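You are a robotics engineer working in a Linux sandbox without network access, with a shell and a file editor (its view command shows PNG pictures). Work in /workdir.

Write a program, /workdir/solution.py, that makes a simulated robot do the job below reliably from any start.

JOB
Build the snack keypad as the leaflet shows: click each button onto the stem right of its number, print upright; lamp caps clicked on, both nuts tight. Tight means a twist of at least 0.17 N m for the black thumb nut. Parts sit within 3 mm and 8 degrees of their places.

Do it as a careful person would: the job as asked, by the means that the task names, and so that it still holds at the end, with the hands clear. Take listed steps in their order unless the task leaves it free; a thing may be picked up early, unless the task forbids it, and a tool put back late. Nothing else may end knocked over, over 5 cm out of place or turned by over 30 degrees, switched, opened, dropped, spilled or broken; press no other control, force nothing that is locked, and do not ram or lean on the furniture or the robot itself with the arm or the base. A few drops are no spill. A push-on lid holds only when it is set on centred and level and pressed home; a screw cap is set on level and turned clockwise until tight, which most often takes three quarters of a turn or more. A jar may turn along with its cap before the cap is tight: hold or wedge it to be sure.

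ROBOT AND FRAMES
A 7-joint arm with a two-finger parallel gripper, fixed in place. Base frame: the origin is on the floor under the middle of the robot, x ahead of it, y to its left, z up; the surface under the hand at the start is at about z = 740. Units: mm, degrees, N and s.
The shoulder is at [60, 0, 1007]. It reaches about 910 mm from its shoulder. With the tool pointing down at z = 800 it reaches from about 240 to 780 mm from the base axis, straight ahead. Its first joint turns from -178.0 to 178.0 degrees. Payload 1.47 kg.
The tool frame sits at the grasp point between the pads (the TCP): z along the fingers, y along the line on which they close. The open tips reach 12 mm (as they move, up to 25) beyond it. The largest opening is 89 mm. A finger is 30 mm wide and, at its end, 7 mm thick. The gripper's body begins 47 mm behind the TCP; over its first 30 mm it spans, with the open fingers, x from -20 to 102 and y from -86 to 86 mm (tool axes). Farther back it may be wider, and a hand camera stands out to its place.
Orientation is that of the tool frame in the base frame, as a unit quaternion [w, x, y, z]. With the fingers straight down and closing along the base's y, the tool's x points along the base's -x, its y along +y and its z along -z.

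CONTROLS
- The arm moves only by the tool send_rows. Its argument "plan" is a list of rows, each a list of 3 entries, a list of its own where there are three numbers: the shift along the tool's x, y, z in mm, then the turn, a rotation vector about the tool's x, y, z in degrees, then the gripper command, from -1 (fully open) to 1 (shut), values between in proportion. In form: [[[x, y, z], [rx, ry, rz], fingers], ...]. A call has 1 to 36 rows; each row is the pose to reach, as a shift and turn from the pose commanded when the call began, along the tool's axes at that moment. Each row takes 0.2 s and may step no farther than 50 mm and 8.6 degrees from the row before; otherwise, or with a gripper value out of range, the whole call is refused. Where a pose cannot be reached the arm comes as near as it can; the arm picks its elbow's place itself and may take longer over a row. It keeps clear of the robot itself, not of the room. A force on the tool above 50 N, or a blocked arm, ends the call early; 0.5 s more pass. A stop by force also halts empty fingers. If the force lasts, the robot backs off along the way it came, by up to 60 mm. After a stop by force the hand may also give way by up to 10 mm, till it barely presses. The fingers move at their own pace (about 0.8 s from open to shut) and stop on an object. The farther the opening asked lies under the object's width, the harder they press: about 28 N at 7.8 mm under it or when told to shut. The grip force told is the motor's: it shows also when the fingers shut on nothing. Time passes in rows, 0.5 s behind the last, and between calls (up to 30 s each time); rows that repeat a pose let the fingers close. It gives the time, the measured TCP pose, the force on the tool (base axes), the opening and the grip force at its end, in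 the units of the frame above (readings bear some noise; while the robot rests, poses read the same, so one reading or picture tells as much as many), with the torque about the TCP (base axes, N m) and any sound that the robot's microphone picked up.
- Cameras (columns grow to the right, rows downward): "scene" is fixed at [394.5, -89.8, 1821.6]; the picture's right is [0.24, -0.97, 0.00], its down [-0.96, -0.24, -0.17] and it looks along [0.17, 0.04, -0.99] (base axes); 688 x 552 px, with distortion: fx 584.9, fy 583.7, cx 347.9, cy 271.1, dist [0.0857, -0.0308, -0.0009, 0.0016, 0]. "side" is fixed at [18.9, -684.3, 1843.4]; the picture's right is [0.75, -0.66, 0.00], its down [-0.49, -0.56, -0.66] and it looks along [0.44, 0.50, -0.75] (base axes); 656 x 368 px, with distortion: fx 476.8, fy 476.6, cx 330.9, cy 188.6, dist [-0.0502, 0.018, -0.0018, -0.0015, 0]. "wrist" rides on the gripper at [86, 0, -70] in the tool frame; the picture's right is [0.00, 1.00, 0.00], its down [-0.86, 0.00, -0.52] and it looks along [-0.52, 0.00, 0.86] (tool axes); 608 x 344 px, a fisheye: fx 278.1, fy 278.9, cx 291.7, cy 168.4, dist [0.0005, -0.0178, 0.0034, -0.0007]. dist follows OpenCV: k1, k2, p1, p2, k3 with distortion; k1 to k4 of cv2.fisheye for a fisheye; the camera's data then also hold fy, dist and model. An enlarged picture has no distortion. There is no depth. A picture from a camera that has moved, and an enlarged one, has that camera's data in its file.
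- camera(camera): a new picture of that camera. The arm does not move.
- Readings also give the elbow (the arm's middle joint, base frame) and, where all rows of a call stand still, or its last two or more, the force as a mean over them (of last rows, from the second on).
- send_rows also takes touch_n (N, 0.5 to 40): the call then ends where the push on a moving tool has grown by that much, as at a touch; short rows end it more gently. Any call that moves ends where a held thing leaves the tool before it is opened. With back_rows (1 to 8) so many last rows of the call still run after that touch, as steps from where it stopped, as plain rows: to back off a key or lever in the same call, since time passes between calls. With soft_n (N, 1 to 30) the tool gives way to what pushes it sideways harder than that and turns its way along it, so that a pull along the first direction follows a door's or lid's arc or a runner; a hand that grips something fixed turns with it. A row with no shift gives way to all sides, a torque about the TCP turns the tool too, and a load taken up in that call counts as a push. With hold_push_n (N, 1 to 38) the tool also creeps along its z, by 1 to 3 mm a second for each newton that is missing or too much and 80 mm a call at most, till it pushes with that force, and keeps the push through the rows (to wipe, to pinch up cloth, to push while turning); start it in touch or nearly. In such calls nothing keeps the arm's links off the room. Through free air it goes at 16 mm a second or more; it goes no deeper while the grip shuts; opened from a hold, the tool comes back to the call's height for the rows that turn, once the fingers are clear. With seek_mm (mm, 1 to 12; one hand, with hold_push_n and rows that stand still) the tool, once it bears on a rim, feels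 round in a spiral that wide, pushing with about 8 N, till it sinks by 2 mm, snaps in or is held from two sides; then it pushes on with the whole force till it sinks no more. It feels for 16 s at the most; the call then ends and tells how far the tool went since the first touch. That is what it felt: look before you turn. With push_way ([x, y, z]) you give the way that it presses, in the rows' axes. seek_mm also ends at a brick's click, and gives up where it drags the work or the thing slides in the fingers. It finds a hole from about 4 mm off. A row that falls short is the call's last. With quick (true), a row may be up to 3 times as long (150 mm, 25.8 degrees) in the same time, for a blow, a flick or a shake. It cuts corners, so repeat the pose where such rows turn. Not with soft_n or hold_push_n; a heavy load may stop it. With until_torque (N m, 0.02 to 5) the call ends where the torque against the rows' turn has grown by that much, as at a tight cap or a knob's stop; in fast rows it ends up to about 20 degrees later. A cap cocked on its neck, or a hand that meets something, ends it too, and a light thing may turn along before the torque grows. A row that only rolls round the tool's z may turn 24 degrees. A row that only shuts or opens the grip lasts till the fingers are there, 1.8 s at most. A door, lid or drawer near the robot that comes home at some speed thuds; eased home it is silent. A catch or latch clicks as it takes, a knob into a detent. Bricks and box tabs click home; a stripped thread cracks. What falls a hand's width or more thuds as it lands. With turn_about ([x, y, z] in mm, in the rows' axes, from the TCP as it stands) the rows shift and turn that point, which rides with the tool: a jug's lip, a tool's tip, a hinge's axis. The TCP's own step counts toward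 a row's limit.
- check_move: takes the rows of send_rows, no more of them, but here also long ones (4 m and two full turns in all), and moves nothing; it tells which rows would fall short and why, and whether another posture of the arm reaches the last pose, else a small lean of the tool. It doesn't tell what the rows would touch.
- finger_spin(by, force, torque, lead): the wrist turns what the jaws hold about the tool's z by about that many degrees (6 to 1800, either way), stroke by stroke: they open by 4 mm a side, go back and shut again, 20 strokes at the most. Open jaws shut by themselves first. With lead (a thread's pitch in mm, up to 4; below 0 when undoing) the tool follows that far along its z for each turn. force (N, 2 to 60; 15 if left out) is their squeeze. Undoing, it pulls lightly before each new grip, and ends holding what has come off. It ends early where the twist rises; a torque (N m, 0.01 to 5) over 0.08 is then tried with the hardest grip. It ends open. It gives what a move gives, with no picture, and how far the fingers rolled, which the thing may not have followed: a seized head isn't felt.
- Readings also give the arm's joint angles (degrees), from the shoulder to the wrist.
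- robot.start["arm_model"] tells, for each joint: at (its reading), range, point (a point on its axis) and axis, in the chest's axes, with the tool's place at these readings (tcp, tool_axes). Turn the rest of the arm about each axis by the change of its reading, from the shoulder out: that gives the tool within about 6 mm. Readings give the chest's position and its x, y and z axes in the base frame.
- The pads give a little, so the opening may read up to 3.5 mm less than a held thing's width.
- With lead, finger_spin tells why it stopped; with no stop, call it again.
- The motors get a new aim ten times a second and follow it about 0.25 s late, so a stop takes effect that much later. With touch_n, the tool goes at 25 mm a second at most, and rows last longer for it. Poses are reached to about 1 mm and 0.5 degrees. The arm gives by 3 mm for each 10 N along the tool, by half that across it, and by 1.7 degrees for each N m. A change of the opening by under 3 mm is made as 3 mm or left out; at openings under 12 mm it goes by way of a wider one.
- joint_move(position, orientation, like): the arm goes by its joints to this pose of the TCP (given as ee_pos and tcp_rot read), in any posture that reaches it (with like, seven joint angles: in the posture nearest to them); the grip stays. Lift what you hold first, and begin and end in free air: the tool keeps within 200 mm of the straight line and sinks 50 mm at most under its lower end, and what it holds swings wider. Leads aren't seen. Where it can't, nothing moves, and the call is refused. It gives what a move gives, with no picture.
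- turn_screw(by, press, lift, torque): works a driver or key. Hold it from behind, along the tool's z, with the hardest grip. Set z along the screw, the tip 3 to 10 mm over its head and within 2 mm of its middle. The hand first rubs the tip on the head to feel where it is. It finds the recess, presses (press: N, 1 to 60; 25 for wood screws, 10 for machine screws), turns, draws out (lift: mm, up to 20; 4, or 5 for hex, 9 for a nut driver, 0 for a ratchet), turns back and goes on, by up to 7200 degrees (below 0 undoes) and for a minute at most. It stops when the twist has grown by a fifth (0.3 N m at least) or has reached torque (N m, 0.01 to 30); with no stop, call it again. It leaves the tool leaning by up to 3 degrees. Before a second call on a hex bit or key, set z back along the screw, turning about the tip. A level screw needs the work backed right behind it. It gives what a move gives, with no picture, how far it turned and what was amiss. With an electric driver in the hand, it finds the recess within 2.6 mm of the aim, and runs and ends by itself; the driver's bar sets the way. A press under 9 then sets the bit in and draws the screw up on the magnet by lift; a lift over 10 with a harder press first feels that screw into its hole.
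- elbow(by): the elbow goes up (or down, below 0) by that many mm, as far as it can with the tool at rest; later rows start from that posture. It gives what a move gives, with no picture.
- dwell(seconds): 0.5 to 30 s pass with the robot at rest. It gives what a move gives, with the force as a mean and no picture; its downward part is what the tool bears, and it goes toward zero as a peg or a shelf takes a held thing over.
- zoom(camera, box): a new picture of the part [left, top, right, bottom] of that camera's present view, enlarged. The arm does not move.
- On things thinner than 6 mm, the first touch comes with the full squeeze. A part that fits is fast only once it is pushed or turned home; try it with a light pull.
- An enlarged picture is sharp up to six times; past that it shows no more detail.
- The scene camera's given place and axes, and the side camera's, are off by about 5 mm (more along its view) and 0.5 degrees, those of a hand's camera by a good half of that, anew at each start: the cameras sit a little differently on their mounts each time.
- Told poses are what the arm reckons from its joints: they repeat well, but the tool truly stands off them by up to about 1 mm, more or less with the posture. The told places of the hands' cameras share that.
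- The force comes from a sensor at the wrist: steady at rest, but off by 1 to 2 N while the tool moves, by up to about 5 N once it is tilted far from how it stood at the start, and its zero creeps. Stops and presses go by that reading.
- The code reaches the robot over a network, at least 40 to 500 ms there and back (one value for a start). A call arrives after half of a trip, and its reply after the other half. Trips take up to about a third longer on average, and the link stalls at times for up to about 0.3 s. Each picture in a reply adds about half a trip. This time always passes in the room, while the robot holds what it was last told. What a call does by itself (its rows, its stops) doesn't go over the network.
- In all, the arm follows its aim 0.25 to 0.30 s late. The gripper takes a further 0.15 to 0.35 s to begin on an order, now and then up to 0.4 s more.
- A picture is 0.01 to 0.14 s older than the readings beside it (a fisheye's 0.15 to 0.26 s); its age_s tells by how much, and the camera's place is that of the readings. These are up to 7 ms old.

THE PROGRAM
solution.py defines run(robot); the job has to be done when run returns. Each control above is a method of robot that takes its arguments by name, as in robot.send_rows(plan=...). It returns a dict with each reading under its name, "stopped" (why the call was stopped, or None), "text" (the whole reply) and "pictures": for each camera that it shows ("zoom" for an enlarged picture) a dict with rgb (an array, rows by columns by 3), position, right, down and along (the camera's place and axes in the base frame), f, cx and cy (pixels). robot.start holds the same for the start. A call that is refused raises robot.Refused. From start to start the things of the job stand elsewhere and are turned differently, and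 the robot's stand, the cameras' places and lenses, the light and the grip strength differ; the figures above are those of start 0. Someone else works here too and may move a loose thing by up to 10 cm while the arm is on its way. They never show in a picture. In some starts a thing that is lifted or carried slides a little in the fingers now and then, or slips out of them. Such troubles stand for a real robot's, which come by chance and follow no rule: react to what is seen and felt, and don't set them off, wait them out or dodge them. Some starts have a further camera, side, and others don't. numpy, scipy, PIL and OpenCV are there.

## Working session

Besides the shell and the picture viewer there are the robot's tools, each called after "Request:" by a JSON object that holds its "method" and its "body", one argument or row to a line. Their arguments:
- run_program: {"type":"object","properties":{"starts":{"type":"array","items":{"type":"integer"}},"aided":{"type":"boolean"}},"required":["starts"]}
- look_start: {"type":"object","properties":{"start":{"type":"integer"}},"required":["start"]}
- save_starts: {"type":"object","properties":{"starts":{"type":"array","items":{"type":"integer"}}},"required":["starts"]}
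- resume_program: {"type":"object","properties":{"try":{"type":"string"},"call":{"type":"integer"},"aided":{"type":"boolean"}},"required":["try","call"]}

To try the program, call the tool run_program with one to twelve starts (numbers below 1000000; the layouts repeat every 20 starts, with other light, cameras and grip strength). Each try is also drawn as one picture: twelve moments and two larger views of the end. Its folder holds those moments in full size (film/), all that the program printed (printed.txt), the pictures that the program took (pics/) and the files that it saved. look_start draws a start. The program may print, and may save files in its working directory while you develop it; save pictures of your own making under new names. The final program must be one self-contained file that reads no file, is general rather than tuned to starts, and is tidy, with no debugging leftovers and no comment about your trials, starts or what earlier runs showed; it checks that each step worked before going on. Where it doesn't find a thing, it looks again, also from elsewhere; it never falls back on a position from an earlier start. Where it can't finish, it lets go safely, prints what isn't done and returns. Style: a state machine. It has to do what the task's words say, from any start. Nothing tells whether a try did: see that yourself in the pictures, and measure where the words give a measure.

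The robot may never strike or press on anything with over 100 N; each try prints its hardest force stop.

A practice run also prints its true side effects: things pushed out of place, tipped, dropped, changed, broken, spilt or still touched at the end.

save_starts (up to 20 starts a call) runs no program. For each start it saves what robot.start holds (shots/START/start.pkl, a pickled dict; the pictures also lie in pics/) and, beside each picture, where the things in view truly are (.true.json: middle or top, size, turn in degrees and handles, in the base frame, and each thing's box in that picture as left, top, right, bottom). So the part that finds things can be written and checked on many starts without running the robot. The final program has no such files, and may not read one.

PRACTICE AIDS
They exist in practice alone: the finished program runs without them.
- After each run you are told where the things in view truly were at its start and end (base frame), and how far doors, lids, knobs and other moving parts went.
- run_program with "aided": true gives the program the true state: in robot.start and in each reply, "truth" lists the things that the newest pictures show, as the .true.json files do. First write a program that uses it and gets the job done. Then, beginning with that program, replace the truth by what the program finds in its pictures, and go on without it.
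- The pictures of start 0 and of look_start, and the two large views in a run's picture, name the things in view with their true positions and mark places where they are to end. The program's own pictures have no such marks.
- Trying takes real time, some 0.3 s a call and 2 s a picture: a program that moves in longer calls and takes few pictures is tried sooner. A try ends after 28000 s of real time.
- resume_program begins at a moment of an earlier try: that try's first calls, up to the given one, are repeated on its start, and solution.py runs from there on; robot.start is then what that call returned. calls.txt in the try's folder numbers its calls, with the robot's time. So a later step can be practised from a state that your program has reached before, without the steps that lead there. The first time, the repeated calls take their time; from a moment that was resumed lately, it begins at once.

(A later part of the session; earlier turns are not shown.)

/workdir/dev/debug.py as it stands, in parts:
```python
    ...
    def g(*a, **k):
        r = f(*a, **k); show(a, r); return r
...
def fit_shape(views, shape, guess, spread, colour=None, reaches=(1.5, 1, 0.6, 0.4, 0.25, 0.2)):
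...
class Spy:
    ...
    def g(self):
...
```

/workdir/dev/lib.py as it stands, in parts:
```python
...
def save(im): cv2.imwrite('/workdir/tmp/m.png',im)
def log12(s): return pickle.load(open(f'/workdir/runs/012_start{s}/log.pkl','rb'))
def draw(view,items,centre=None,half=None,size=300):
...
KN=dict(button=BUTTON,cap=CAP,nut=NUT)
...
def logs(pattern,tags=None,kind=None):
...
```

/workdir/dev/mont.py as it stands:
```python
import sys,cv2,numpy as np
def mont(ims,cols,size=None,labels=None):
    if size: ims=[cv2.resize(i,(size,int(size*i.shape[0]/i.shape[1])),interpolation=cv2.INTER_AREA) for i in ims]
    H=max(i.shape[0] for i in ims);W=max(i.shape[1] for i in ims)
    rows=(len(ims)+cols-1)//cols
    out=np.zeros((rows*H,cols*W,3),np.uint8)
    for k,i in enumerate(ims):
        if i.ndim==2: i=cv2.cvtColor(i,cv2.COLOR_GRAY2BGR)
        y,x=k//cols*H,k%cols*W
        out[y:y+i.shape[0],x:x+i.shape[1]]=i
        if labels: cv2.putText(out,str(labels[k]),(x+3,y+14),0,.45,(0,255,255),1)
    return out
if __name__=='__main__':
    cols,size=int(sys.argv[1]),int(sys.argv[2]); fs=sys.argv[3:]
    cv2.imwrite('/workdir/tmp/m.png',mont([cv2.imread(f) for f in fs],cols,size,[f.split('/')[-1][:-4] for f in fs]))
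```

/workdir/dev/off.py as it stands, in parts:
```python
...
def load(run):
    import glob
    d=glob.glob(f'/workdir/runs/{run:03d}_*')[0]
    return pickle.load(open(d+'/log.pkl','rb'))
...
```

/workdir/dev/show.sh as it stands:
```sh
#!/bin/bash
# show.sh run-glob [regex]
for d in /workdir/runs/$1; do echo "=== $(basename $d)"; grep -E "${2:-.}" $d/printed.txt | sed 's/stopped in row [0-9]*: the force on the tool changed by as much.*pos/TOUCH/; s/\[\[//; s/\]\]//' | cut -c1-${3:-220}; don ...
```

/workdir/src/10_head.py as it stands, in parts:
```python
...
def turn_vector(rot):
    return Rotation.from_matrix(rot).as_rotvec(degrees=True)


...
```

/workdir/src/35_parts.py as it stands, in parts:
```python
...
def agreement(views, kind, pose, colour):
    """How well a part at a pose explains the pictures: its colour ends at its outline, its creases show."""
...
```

```bash
cd /workdir; dev/show.sh '017_start31' 'locate|move|held|set_down|TOUCH|stopped|cap:' 200 | head -50
```

```text
=== 017_start31
   locate red cap [585.9 127.5 755.5] lean90.0 yaw22 ax-68 match 0.71 3
   move red restage [588.9 120.  776.4] lean172.0 yaw-68 ax112 -> [563.7 191.6 774.4] lean118.0 yaw-51 ax-51 cpu 0.5
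   held [-4.5 -0.  20.5] lean98.4 yaw-85 ax-0 w 14.8 q [  7.  25.   3. 108.   9.  48.  74.]
set_down 'red cap' call 32 t=48
     37 send_rows {'touch_n': 1.5} [580.1, 180.9, 774.8] F [-0.3, -0.1, 1.0] T [0.01, -0.04, 0.01] w 14.8 TOUCH  
   locate red cap [576.7 175.8 755.5] lean90.0 yaw-69 ax21 match 0.60 3
   move red restage [584.2 178.7 776.4] lean172.0 yaw21 ax-159 -> [563.7 191.6 774.4] lean118.0 yaw-51 ax-51 cpu 0.5
   held [-4.8 -0.  21.1] lean98.1 yaw62 ax-0 w 14.8 q [20. 31. -1. 98.  0. 59. -1.]
set_down 'red cap' call 53 t=81
     57 send_rows {'touch_n': 1.5} [580.0, 180.7, 775.3] F [-0.5, -0.4, 0.6] T [0.05, -0.04, 0.0] w 14.8 TOUCH  
   locate red cap [573.3 181.3 755.5] lean90.0 yaw-68 ax22 match 0.67 3
   move red restage [580.7 184.4 776.4] lean172.0 yaw22 ax-158 -> [563.7 191.6 774.4] lean118.0 yaw-51 ax-51 cpu 0.5
   held [-4.9 -0.  20.6] lean97.7 yaw77 ax0 w 14.8 q [21. 31. -2. 98.  1. 58. -2.]
set_down 'red cap' call 73 t=113
     77 send_rows {'touch_n': 1.5} [580.0, 181.2, 776.2] F [-0.5, -0.5, 1.0] T [0.07, -0.04, 0.0] w 14.8 TOUCH  
   locate red cap [574.6 180.6 755.5] lean90.0 yaw-70 ax20 match 0.72 3
   move red restage [582.  183.4 776.4] lean172.0 yaw20 ax-160 -> [563.7 191.6 774.4] lean118.0 yaw-51 ax-51 cpu 0.5
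   held [-5.3  0.  21.2] lean98.1 yaw61 ax-0 w 14.8 q [20. 31. -1. 98.  0. 59. -1.]
set_down 'red cap' call 93 t=144
     99 send_rows {'touch_n': 1.5} [563.9, 192.2, 773.8] F [0.5, -1.1, 0.1] T [0.01, 0.0, 0.02] w 14.8 TOUCH  
   locate red cap [571.6 182.9 757.7] lean0.0 yaw-1 ax-62 match 0.79 2
   move red fits [571.6 182.9 780.8] lean180.0 yaw17 ax118 -> [715.6  46.  807.5] lean180.0 yaw0 ax179 cpu 0.6
   held [-0.1  0.  23. ] lean179.7 yaw18 ax-18 w 14.8 q [ 19.  24.   1. 110.  -0.  46.   3.]
     121 send_rows {'touch_n': 2} [715.5, 45.7, 808.0] F [-0.2, -0.4, 0.5] T [0.08, 0.06, 0.0] w 14.8 TOUCH  
   locate green cap [543.7 108.7 755.5] lean90.0 yaw-28 ax-118 match 0.64 3
   move green restage [539.9 101.7 776.4] lean172.0 yaw-118 ax62 -> [565.  172.  774.4] lean118.0 yaw-53 ax-53 cpu 0.5
   held [-5.3  0.  21.1] lean97.8 yaw-92 ax-0 w 14.8 q [  9.  14.   2. 128.  10.  34. 122.]
set_down 'green cap' call 141 t=218
     147 send_rows {'touch_n': 1.5} [563.9, 172.1, 773.1] F [0.5, -0.6, 0.6] T [0.07, 0.07, -0.01] w 14.8 TOUCH  
   locate green cap [571.8 163.4 749.7] lean0.0 yaw0 ax-70 match 0.42 2
green cap: there is no way to take it
   locate green cap [596.1 116.1 757.7] lean0.0 yaw-1 ax-42 match 0.69 2
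   move green fits [596.1 116.1 780.8] lean180.0 yaw89 ax138 -> [715.6  16.  807.5] lean180.0 yaw60 ax179 cpu 0.2
   held [ 0.  -0.  23.2] lean179.8 yaw90 ax89 w 14.8 q [ 10.  25.   2. 109.  -1.  46. -76.]
set_down 'green cap' call 176 t=267
     181 send_rows {'touch_n': 1.5} [572.8, 158.6, 780.9] F [0.1, -0.4, 0.6] T [0.05, 0.01, 0.0] w 14.8 TOUCH  
   locate green cap [573.4 158.6 757.7] lean0.0 yaw0 ax20 match 0.74 2
   move green fits [573.4 158.6 780.8] lean180.0 yaw18 ax-160 -> [715.6  16.  807.5] lean180.0 yaw60 ax179 cpu 0.5
   held [-0.3  0.  23.2] lean180.0 yaw18 ax-12 w 14.8 q [ 17.  23.   0. 112.  -0.  46.  -1.]
set_down 'green cap' call 198 t=296
     203 send_rows {'touch_n': 1.5} [572.7, 157.9, 780.7] F [-0.4, -0.3, 0.8] T [0.04, -0.05, 0.0] w 14.8 TOUCH  
   locate green cap [573.4 157.4 757.7] lean0.0 yaw0 ax176 match 0.78 2
   move green fits [573.4 157.4 780.8] lean180.0 yaw18 ax-4 -> [715.6  16.  807.5] lean180.0 yaw60 ax179 cpu 0.5
   held [ 0.1 -0.  22.6] lean179.8 yaw18 ax144 w 14.8 q [ 17.  23.   0. 112.  -0.  46.  -1.]
     224 send_rows {'touch_n': 2} [714.8, 16.2, 808.0] F [0.2, -0.5, 1.1] T [0.04, 0.02, 0.0] w 14.8 TOUCH  
   locate red button [436.1 146.6 749.5] lean0.0 yaw-1 ax52 match 1.00 2
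   move red fits [436.1 146.6 773.3] lean180.0 yaw152 ax-128 -> [715.7 -77.  808. ] lean180.0 yaw0 ax179 cpu 0.4
   held [-0.9  0.  24.1] lean179.6 yaw0 ax4 w 21.9 q [  16.    2.    5.  142.    0.   36. -131.]
     248 send_rows {'touch_n': 2} [716.0, -77.2, 813.4] F [-0.3, -0.7, 0.5] T [0.12, 0.01, 0.01] w 21.9 TOUCH  
```

```bash
cd /workdir; cat > dev/t15.py <<'EOF'
import sys; sys.path.insert(0,'dev')
from lib import *
L=logs('01[4-7]*',['hold'])
ims=[]
for i,e in enumerate(L):
    v=e['views'][0]; k=KN[e['kind']]; g=e['guess']
    p,s=fit_shape([v],k.shape,g,(3,.5,.01,.3,5,.3),e['colour'],(2,1.5,1,.6,.4,.25,.2))
    print(i,e['run'],e['colour'],k.name,g.at,'d',p.at-g.at,turn_vector(p.rot@g.rot.T),'%.2f %.2f'%(s,agreement([v],k,p,e['colour'])))
    im=draw(v,[(k.shape,p)],g.at,20,300); cv2.putText(im,str(i),(3,15),0,.5,(255,255,255),1); ims.append(im)
save(mont(ims,5))
EOF
python3 dev/t15.py
```

```text
0 014_start7 red cap [-0.41  0.   22.27] d [0.69 0.   0.  ] [-0.01 -2.54  0.  ] 0.61 0.66
1 014_start7 red cap [ 0.11  0.   23.6 ] d [ 0.51 -0.01  0.  ] [ 0.   -1.81  0.  ] 0.64 0.66
2 014_start7 red cap [-0.53  0.   23.1 ] d [ 0.17 -0.16  0.  ] [ 0.01 -1.32  0.  ] 0.63 0.66
3 014_start7 red cap [ 0.68 -0.   22.54] d [ 0.99 -0.08  0.  ] [ 0.   -2.97  0.  ] 0.62 0.66
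4 014_start7 red cap [-0.44 -0.   21.83] d [1.05 0.11 0.  ] [-0.01 -2.47  0.  ] 0.61 0.66
5 014_start7 red cap [-0.23 -0.   23.01] d [ 0.27 -0.04  0.  ] [ 0.   -1.29  0.  ] 0.63 0.67
6 014_start7 red cap [-0.58 -0.   23.3 ] d [ 0.6  -0.06  0.  ] [ 0. -2.  0.] 0.63 0.66
7 014_start7 red cap [-0.17  0.   23.03] d [-0.09 -0.08  0.  ] [-0.   -1.26  0.  ] 0.63 0.67
8 014_start7 red cap [-0.36  0.   22.97] d [0.4  0.03 0.  ] [-0.   -1.79  0.  ] 0.63 0.66
9 014_start7 red cap [ 0.26 -0.   22.91] d [0.25 0.01 0.  ] [-0.01 -1.69  0.  ] 0.62 0.66
10 014_start7 red cap [-0.47 -0.   23.3 ] d [ 0.25 -0.04  0.  ] [-0.  -1.9  0. ] 0.63 0.67
11 014_start7 red cap [-0.75  0.   21.88] d [ 0.45 -0.11  0.  ] [-0.   -2.25  0.  ] 0.59 0.66
12 014_start7 red cap [-0.13 -0.   22.8 ] d [ 0.63 -0.09  0.  ] [ 0.01 -1.7   0.  ] 0.63 0.67
13 014_start7 red cap [-0.16  0.   23.02] d [ 0.82 -0.1   0.  ] [ 0.  -1.6  0. ] 0.64 0.66
14 014_start7 red cap [-0.75  0.   22.6 ] d [ 0.66 -0.01  0.  ] [-0.   -1.72  0.  ] 0.59 0.64
15 014_start7 red cap [-0.07  0.   21.66] d [ 0.77 -0.06  0.  ] [ 0.01 -2.81  0.  ] 0.56 0.62
16 014_start7 red cap [-0.5   0.   22.39] d [ 0.99 -0.05  0.  ] [ 0.   -2.47 -0.  ] 0.58 0.65
17 014_start7 red cap [-0.23  0.   22.55] d [ 0.23 -0.18  0.  ] [ 0.01 -1.52  0.  ] 0.61 0.66
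18 014_start7 red cap [ 0.32 -0.   22.69] d [0.69 0.1  0.  ] [ 0.   -2.59  0.  ] 0.61 0.64
19 014_start7 red cap [-0.63 -0.   22.6 ] d [ 0.49 -0.09  0.  ] [ 0.01 -1.66  0.  ] 0.59 0.65
20 014_start7 red cap [-0.09  0.   22.1 ] d [0.32 0.08 0.  ] [-0.01 -2.16 -0.  ] 0.59 0.67
21 014_start7 red cap [-0.43  0.   23.37] d [-0.18  0.02  0.  ] [ 0.01 -1.23  0.  ] 0.62 0.68
22 014_start7 red cap [-0.08  0.   22.8 ] d [0.49 0.21 0.  ] [-0.01 -2.17  0.  ] 0.61 0.66
23 014_start7 red cap [-0.4   0.   22.73] d [ 0.18 -0.12  0.  ] [ 0.   -1.47  0.  ] 0.62 0.66
24 016_start7 red cap [ 0.34  0.   22.61] d [-0.03  0.03  0.  ] [-0.01 -1.15  0.  ] 0.62 0.68
25 017_start25 red cap [-0.13 -0.   23.74] d [-0.27 -0.05  0.  ] [-0.01  1.15  0.  ] 0.61 0.68
26 017_start25 green cap [ 0.22 -0.   22.3 ] d [-0.  0.  0.] [0.01 0.55 0.  ] 0.55 0.57
27 017_start25 red button [ 0.49  0.   24.66] d [-0.11 -0.3   0.  ] [-0.   -0.45  0.  ] 0.62 0.82
28 017_start31 red cap [-0.07  0.   22.97] d [-0.72 -0.34  0.  ] [ 0.02  0.77 -0.  ] 0.61 0.69
29 017_start31 green cap [ 0.04 -0.   23.19] d [-0.51 -0.05  0.  ] [-0.   -0.16  0.  ] 0.58 0.60
30 017_start31 green cap [-0.29  0.   23.18] d [-0.31 -0.13  0.  ] [-0.    0.67 -0.  ] 0.58 0.59
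31 017_start31 green cap [ 0.1  -0.   22.61] d [-0.56 -0.04  0.  ] [ 0.01  0.26 -0.  ] 0.55 0.62
32 017_start31 red button [-0.86  0.   24.13] d [ 0.22 -0.54  0.  ] [-0.06 -0.84 -0.  ] 0.68 0.85
33 017_start31 blue button [ 0.27  0.   23.57] d [ 0.02 -0.41  0.  ] [-0.01 -1.2  -0.  ] 0.56 0.76
34 017_start31 blue button [-1.72 -0.41 26.1 ] d [-3.07 -0.07 -0.  ] [ 0.   -5.49 -0.  ] 0.47 0.70
35 017_start31 blue button [-0.87 -0.   23.76] d [ 0.61 -0.63  0.  ] [-0.01 -0.84 -0.  ] 0.61 0.78
36 017_start31 blue button [-2.34 -0.58 26.28] d [-2.46  0.02 -0.  ] [-0.   -7.66 -0.  ] 0.48 0.74
37 017_start31 blue button [ 0.03 -0.   23.73] d [ 0.22 -0.45  0.  ] [-0.03 -0.81 -0.  ] 0.63 0.82
38 017_start7 red cap [-0.21  0.   22.48] d [-0.19 -0.02  0.  ] [ 0.    0.47 -0.  ] 0.63 0.68
39 017_start7 red cap [-0.44  0.   23.75] d [0.02 0.02 0.  ] [0.   1.11 0.  ] 0.64 0.68
40 017_start7 green cap [ 0.61 -0.   22.94] d [-0.36  0.14  0.  ] [-0.01  1.03 -0.  ] 0.58 0.54
41 017_start7 red button [ 0.08 -0.   24.02] d [-0.37  0.12  0.  ] [ 0.06 -0.68  0.  ] 0.76 0.89
42 017_start7 blue button [-0.3   0.   24.15] d [-0.13 -0.05  0.  ] [ 0.06 -0.74  0.  ] 0.73 0.87
```

View /workdir/tmp/m.png

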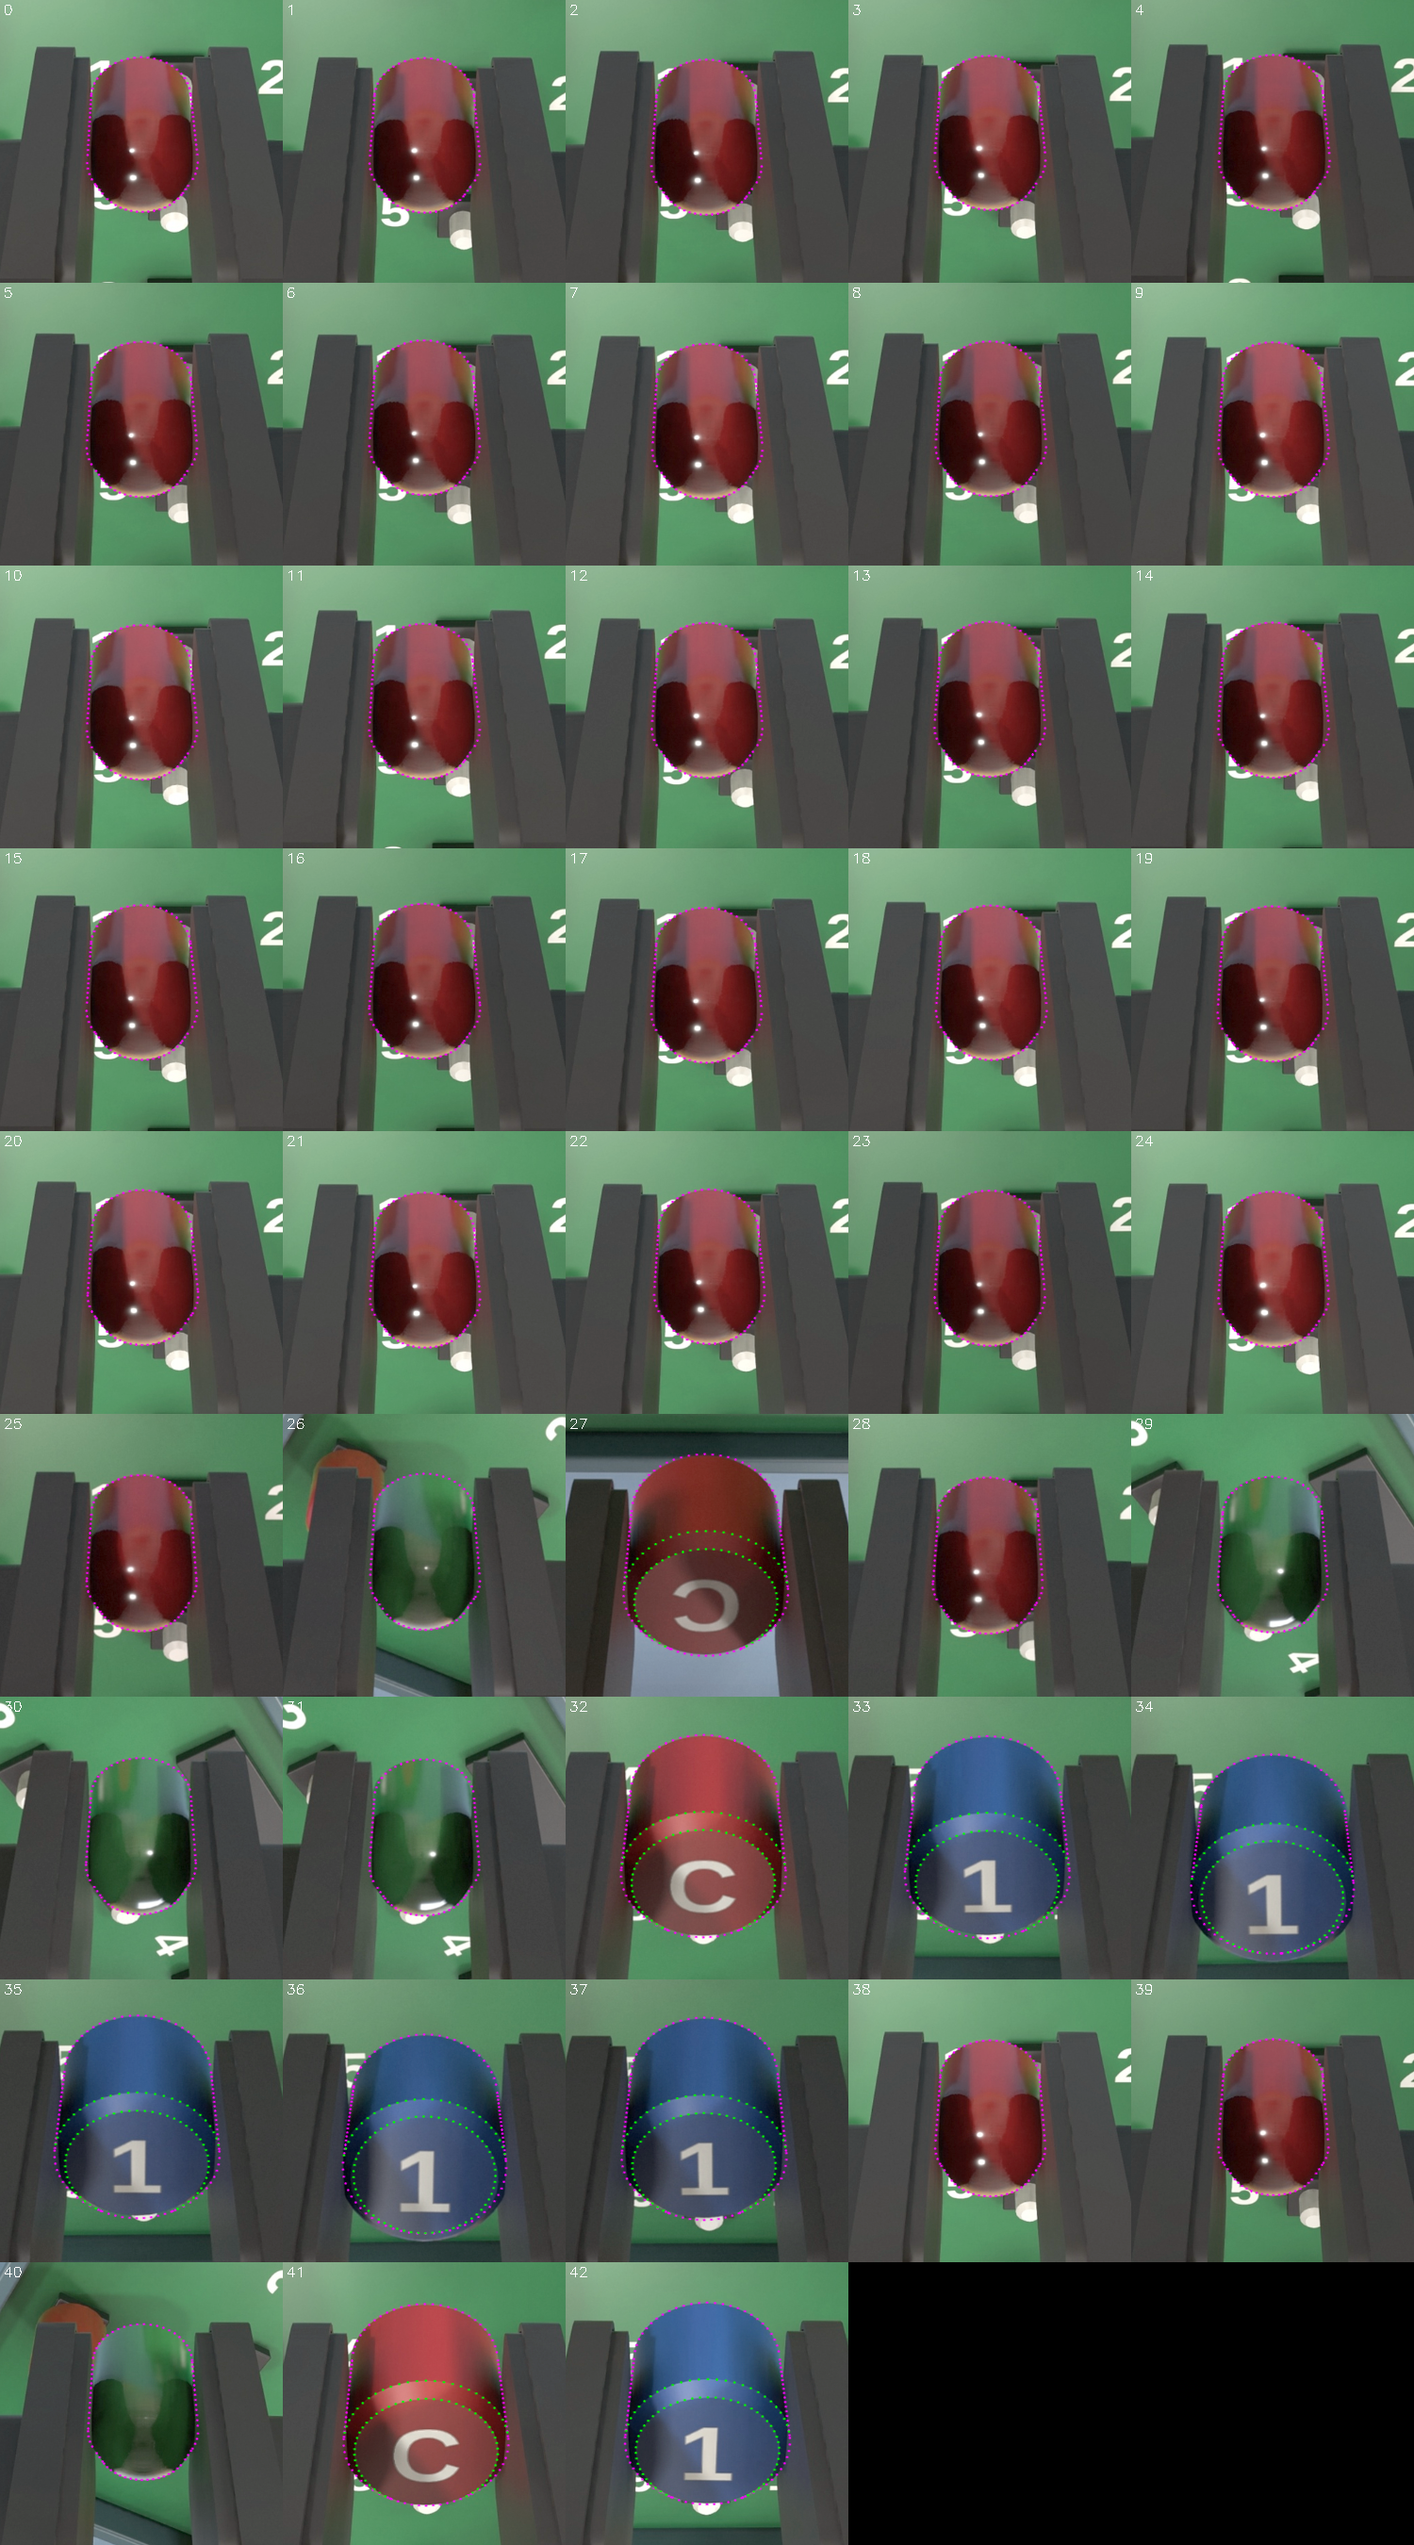

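```bash
cd /workdir; cat dev/t9.py; python3 - <<'EOF'
import sys; sys.path.insert(0,'dev')
from lib import *
print([e['tag'] for e in log12(1)])
EOF
```

```text
import sys; sys.path.insert(0,'dev')
from lib import *
for s in (1,25,31,52,19):
    L=log12(s); T=L[0]['truth']; pl=np.array([t for t in T if 'plate' in t['name']][0]['centre']); B=pl+[-45,-285,0]
    print(s)
    out=[]
    for l in L[7:]:
        if l['cam']!='wrist': continue
        v=View(l['pic'])
        G=sheet(Pose(np.array([B[0]+20,B[1],748.])),150,430,5); G=G[(abs(G[...,0]-B[0])>100)|(abs(G[...,1]-B[1])>140)]; G=G[v.shows(G,5)]
        W=sheet(Pose(np.array([B[0]-250,B[1],740.])),90,430,5).reshape(-1,3); W=W[v.shows(W,5)]
        f=lambda G:np.median(v.sample(G[None])[0],0)+[v.exposure,0,0] if len(G)>30 else None
        out.append(f"{l['tag'][:10]}:{f(G)} {f(W)}")
    print('\n'.join(out[:60:4]))
['full', 'tile', 'tile', 'tile', 'tile', 'tile', 'tile', 'board', 'board', 'board', 'board', 'look number button', 'look number button', 'hover number button', 'look number button', 'hover number button', 'look number button', 'look number button', 'hover number button', 'look number button', 'hover number button', 'look number button', 'look number button', 'look number button', 'hover number button', 'look nut', 'hover nut', 'look number button', 'hover number button', 'look number button', 'hover number button', 'look number button', 'look green lamp cap', 'hover green lamp cap', 'look red lamp cap', 'hover red lamp cap', 'look cancel button', 'hover cancel button', 'plate', 'look nut', 'hover nut']
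```

```bash
cd /workdir; tail -30 runs/011_start7/printed.txt | cut -c1-420; echo; dev/show.sh '017_start7' 'click|hold_push|REPORT|verify' 230 | head -20; python3 - <<'EOF'
import pickle,numpy as np
s=pickle.load(open('/workdir/shots/0/start.pkl','rb')); print(s['arm_model']['range'], s.keys())
EOF
```

```text
grip [482.2, 288.5, 777.2] F [0.3, -0.5, 0.3] w 23.5  
above [601.9, 31.7, 829.8] F [0.1, -0.5, 0.0] w 23.5  
touch [602.6, 31.7, 822.9] F [0.6, 0.3, 0.7] w 23.5 stopped in row 6: the force on the tool changed by as much as was aske 
softhold [603.0, 32.0, 818.6] F [-0.2, -0.4, 3.4] w 23.5  
spin [600.6, 31.9, 815.8] F [0.0, -0.6, 0.0] w 35.5  {'fingers rolled': 720.0, 'strokes': 5}
113.7 [36.1, 30.1, -36.3, 109.3, 23.7, 48.7, 168.0] [0.09, 0.01, 0.0]
spin [601.7, 32.0, 812.7] F [-0.1, -0.7, 0.1] w 35.5  {'fingers rolled': 720.0, 'strokes': 5}
163.1 [36.4, 30.7, -36.6, 109.4, 24.7, 48.1, 168.0] [0.11, -0.01, 0.0]
spin [601.1, 32.0, 810.2] F [0.0, -0.3, -0.1] w 35.5  {'fingers rolled': 720.0, 'strokes': 5}
212.9 [36.7, 30.6, -36.8, 110.2, 25.0, 47.0, 167.9] [0.06, -0.01, 0.0]
spin [601.0, 32.0, 810.7] F [0.3, -0.2, 0.3] w 35.5 the twist at the wrist rose to the torque asked for {'fingers rolled': 9.0, 'strokes': 2}
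233.8 [8.8, 25.1, -5.9, 111.2, 3.7, 43.5, 13.1] [0.03, 0.04, 0.01]
grip [735.0, -285.2, 778.6] F [0.1, -0.3, 0.3] w 23.5  
set [513.7, -146.9, 804.8] F [-0.3, -0.4, 0.9] w 23.5 stopped in row 2: the force on the tool changed by as much as was aske {'stops so far': '1, the hardest at 50 N'}
grip [520.0, -149.4, 777.3] F [0.0, -0.1, 0.6] w 24.0  {'stops so far': '1, the hardest at 50 N'}
above [601.2, -169.1, 829.6] F [0.3, -0.4, 0.0] w 24.0  {'stops so far': '1, the hardest at 50 N'}
touch [602.5, -169.4, 823.7] F [1.1, -0.5, 0.6] w 24.0 stopped in row 6: the force on the tool changed by as much as was aske {'stops so far': '1, the hardest at 50 N'}
softhold [603.3, -169.7, 820.4] F [3.2, -1.6, 0.7] w 24.0  {'stops so far': '1, the hardest at 50 N'}
spin [601.9, -170.2, 816.4] F [0.0, -0.4, 0.3] w 36.0  {'stops so far': '1, the hardest at 50 N', 'fingers rolled': 1110.0, 'strokes': 7}
334.1 [18.7, 37.0, -42.4, 102.5, 31.1, 52.6, 173.2] [0.07, 0.0, 0.0]
spin [601.6, -169.8, 813.5] F [0.0, -0.8, 0.2] w 36.0  {'stops so far': '1, the hardest at 50 N', 'fingers rolled': 890.0, 'strokes': 6}
396.4 [17.3, 36.4, -40.2, 102.7, 28.7, 51.6, 164.9] [0.13, 0.01, 0.0]
spin [602.0, -170.2, 812.5] F [-0.1, -0.4, -0.1] w 36.7 the twist at the wrist rose to the torque asked for {'stops so far': '1, the hardest at 50 N', 'fingers rolled': 362.0, 'strokes': 5}
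442.1 [-8.6, 29.8, -9.8, 103.6, 5.9, 47.3, 15.1] [0.07, 0.0, 0.0]

=== 017_start7
click 'red cap' call 70 t=99
     75 send_rows {'hold_push_n': 4, 'soft_n': 1} [665.0, -2.7, 809.4] F [-1.1, -0.6, 4.6] T [0.01, 0.0, 0.0] w 14.9   
     76 send_rows {'hold_push_n': 16} [664.9, -2.7, 808.0] F [-8.8, -0.7, 17.3] T [0.05, 0.2, -0.02] w 14.9  snap 
verify 'red cap' call 79 t=115
   fit verify cap [-0.02 -0.54  0.14] [-0.01 -0.1  -0.  ] score 0.76 agree 0.70
   REPORT (array([-0.02, -0.54,  0.14]), 0.7043267597625957, None)
click 'green cap' call 158 t=236
     163 send_rows {'hold_push_n': 4, 'soft_n': 1} [665.0, -32.1, 808.7] F [-0.1, 0.2, 4.2] T [0.04, 0.0, 0.01] w 14.9   
     164 send_rows {'hold_push_n': 16} [664.6, -32.1, 807.5] F [-8.0, 0.1, 15.8] T [0.01, 0.18, -0.01] w 14.9  snap 
verify 'green cap' call 167 t=253
   fit verify cap [-0.17 -0.19 -0.02] [-0.2  -0.16 -0.  ] score 0.79 agree 0.55
   REPORT (array([-0.17, -0.19, -0.02]), 0.5505297410086892, None)
click 'C' call 226 t=330
     231 send_rows {'hold_push_n': 4, 'soft_n': 1} [664.8, -126.2, 809.1] F [-2.0, 0.2, 5.2] T [0.07, 0.02, 0.01] w 22.1   
     232 send_rows {'hold_push_n': 16} [664.7, -126.1, 807.9] F [-8.9, 1.8, 15.1] T [0.06, 0.13, 0.01] w 22.1  snap 
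verify 'C' call 235 t=346
   fit verify button [ 0.03 -0.42  0.2 ] [ 0.18  0.43 -0.  ] score 0.74 agree 0.94
   REPORT (array([ 0.03, -0.42,  0.2 ]), 0.9390400468413268, ('C', -0.4995949486514917))
click '1' call 312 t=474
[[-175.0, 175.0], [-116.0, 118.0], [-175.0, 175.0], [-3.0, 181.0], [-175.0, 175.0], [-95.0, 178.0], [-175.0, 175.0]] dict_keys(['stopped', 'text', 'time', 'ee_pos', 'tcp_rot', 'contact_force', 'wrist_torque', 'grip_width', 'grip_force', 'joint angles', 'elbow', 'chest position', 'chest axes', 'pictures', 'arm_model'])
```

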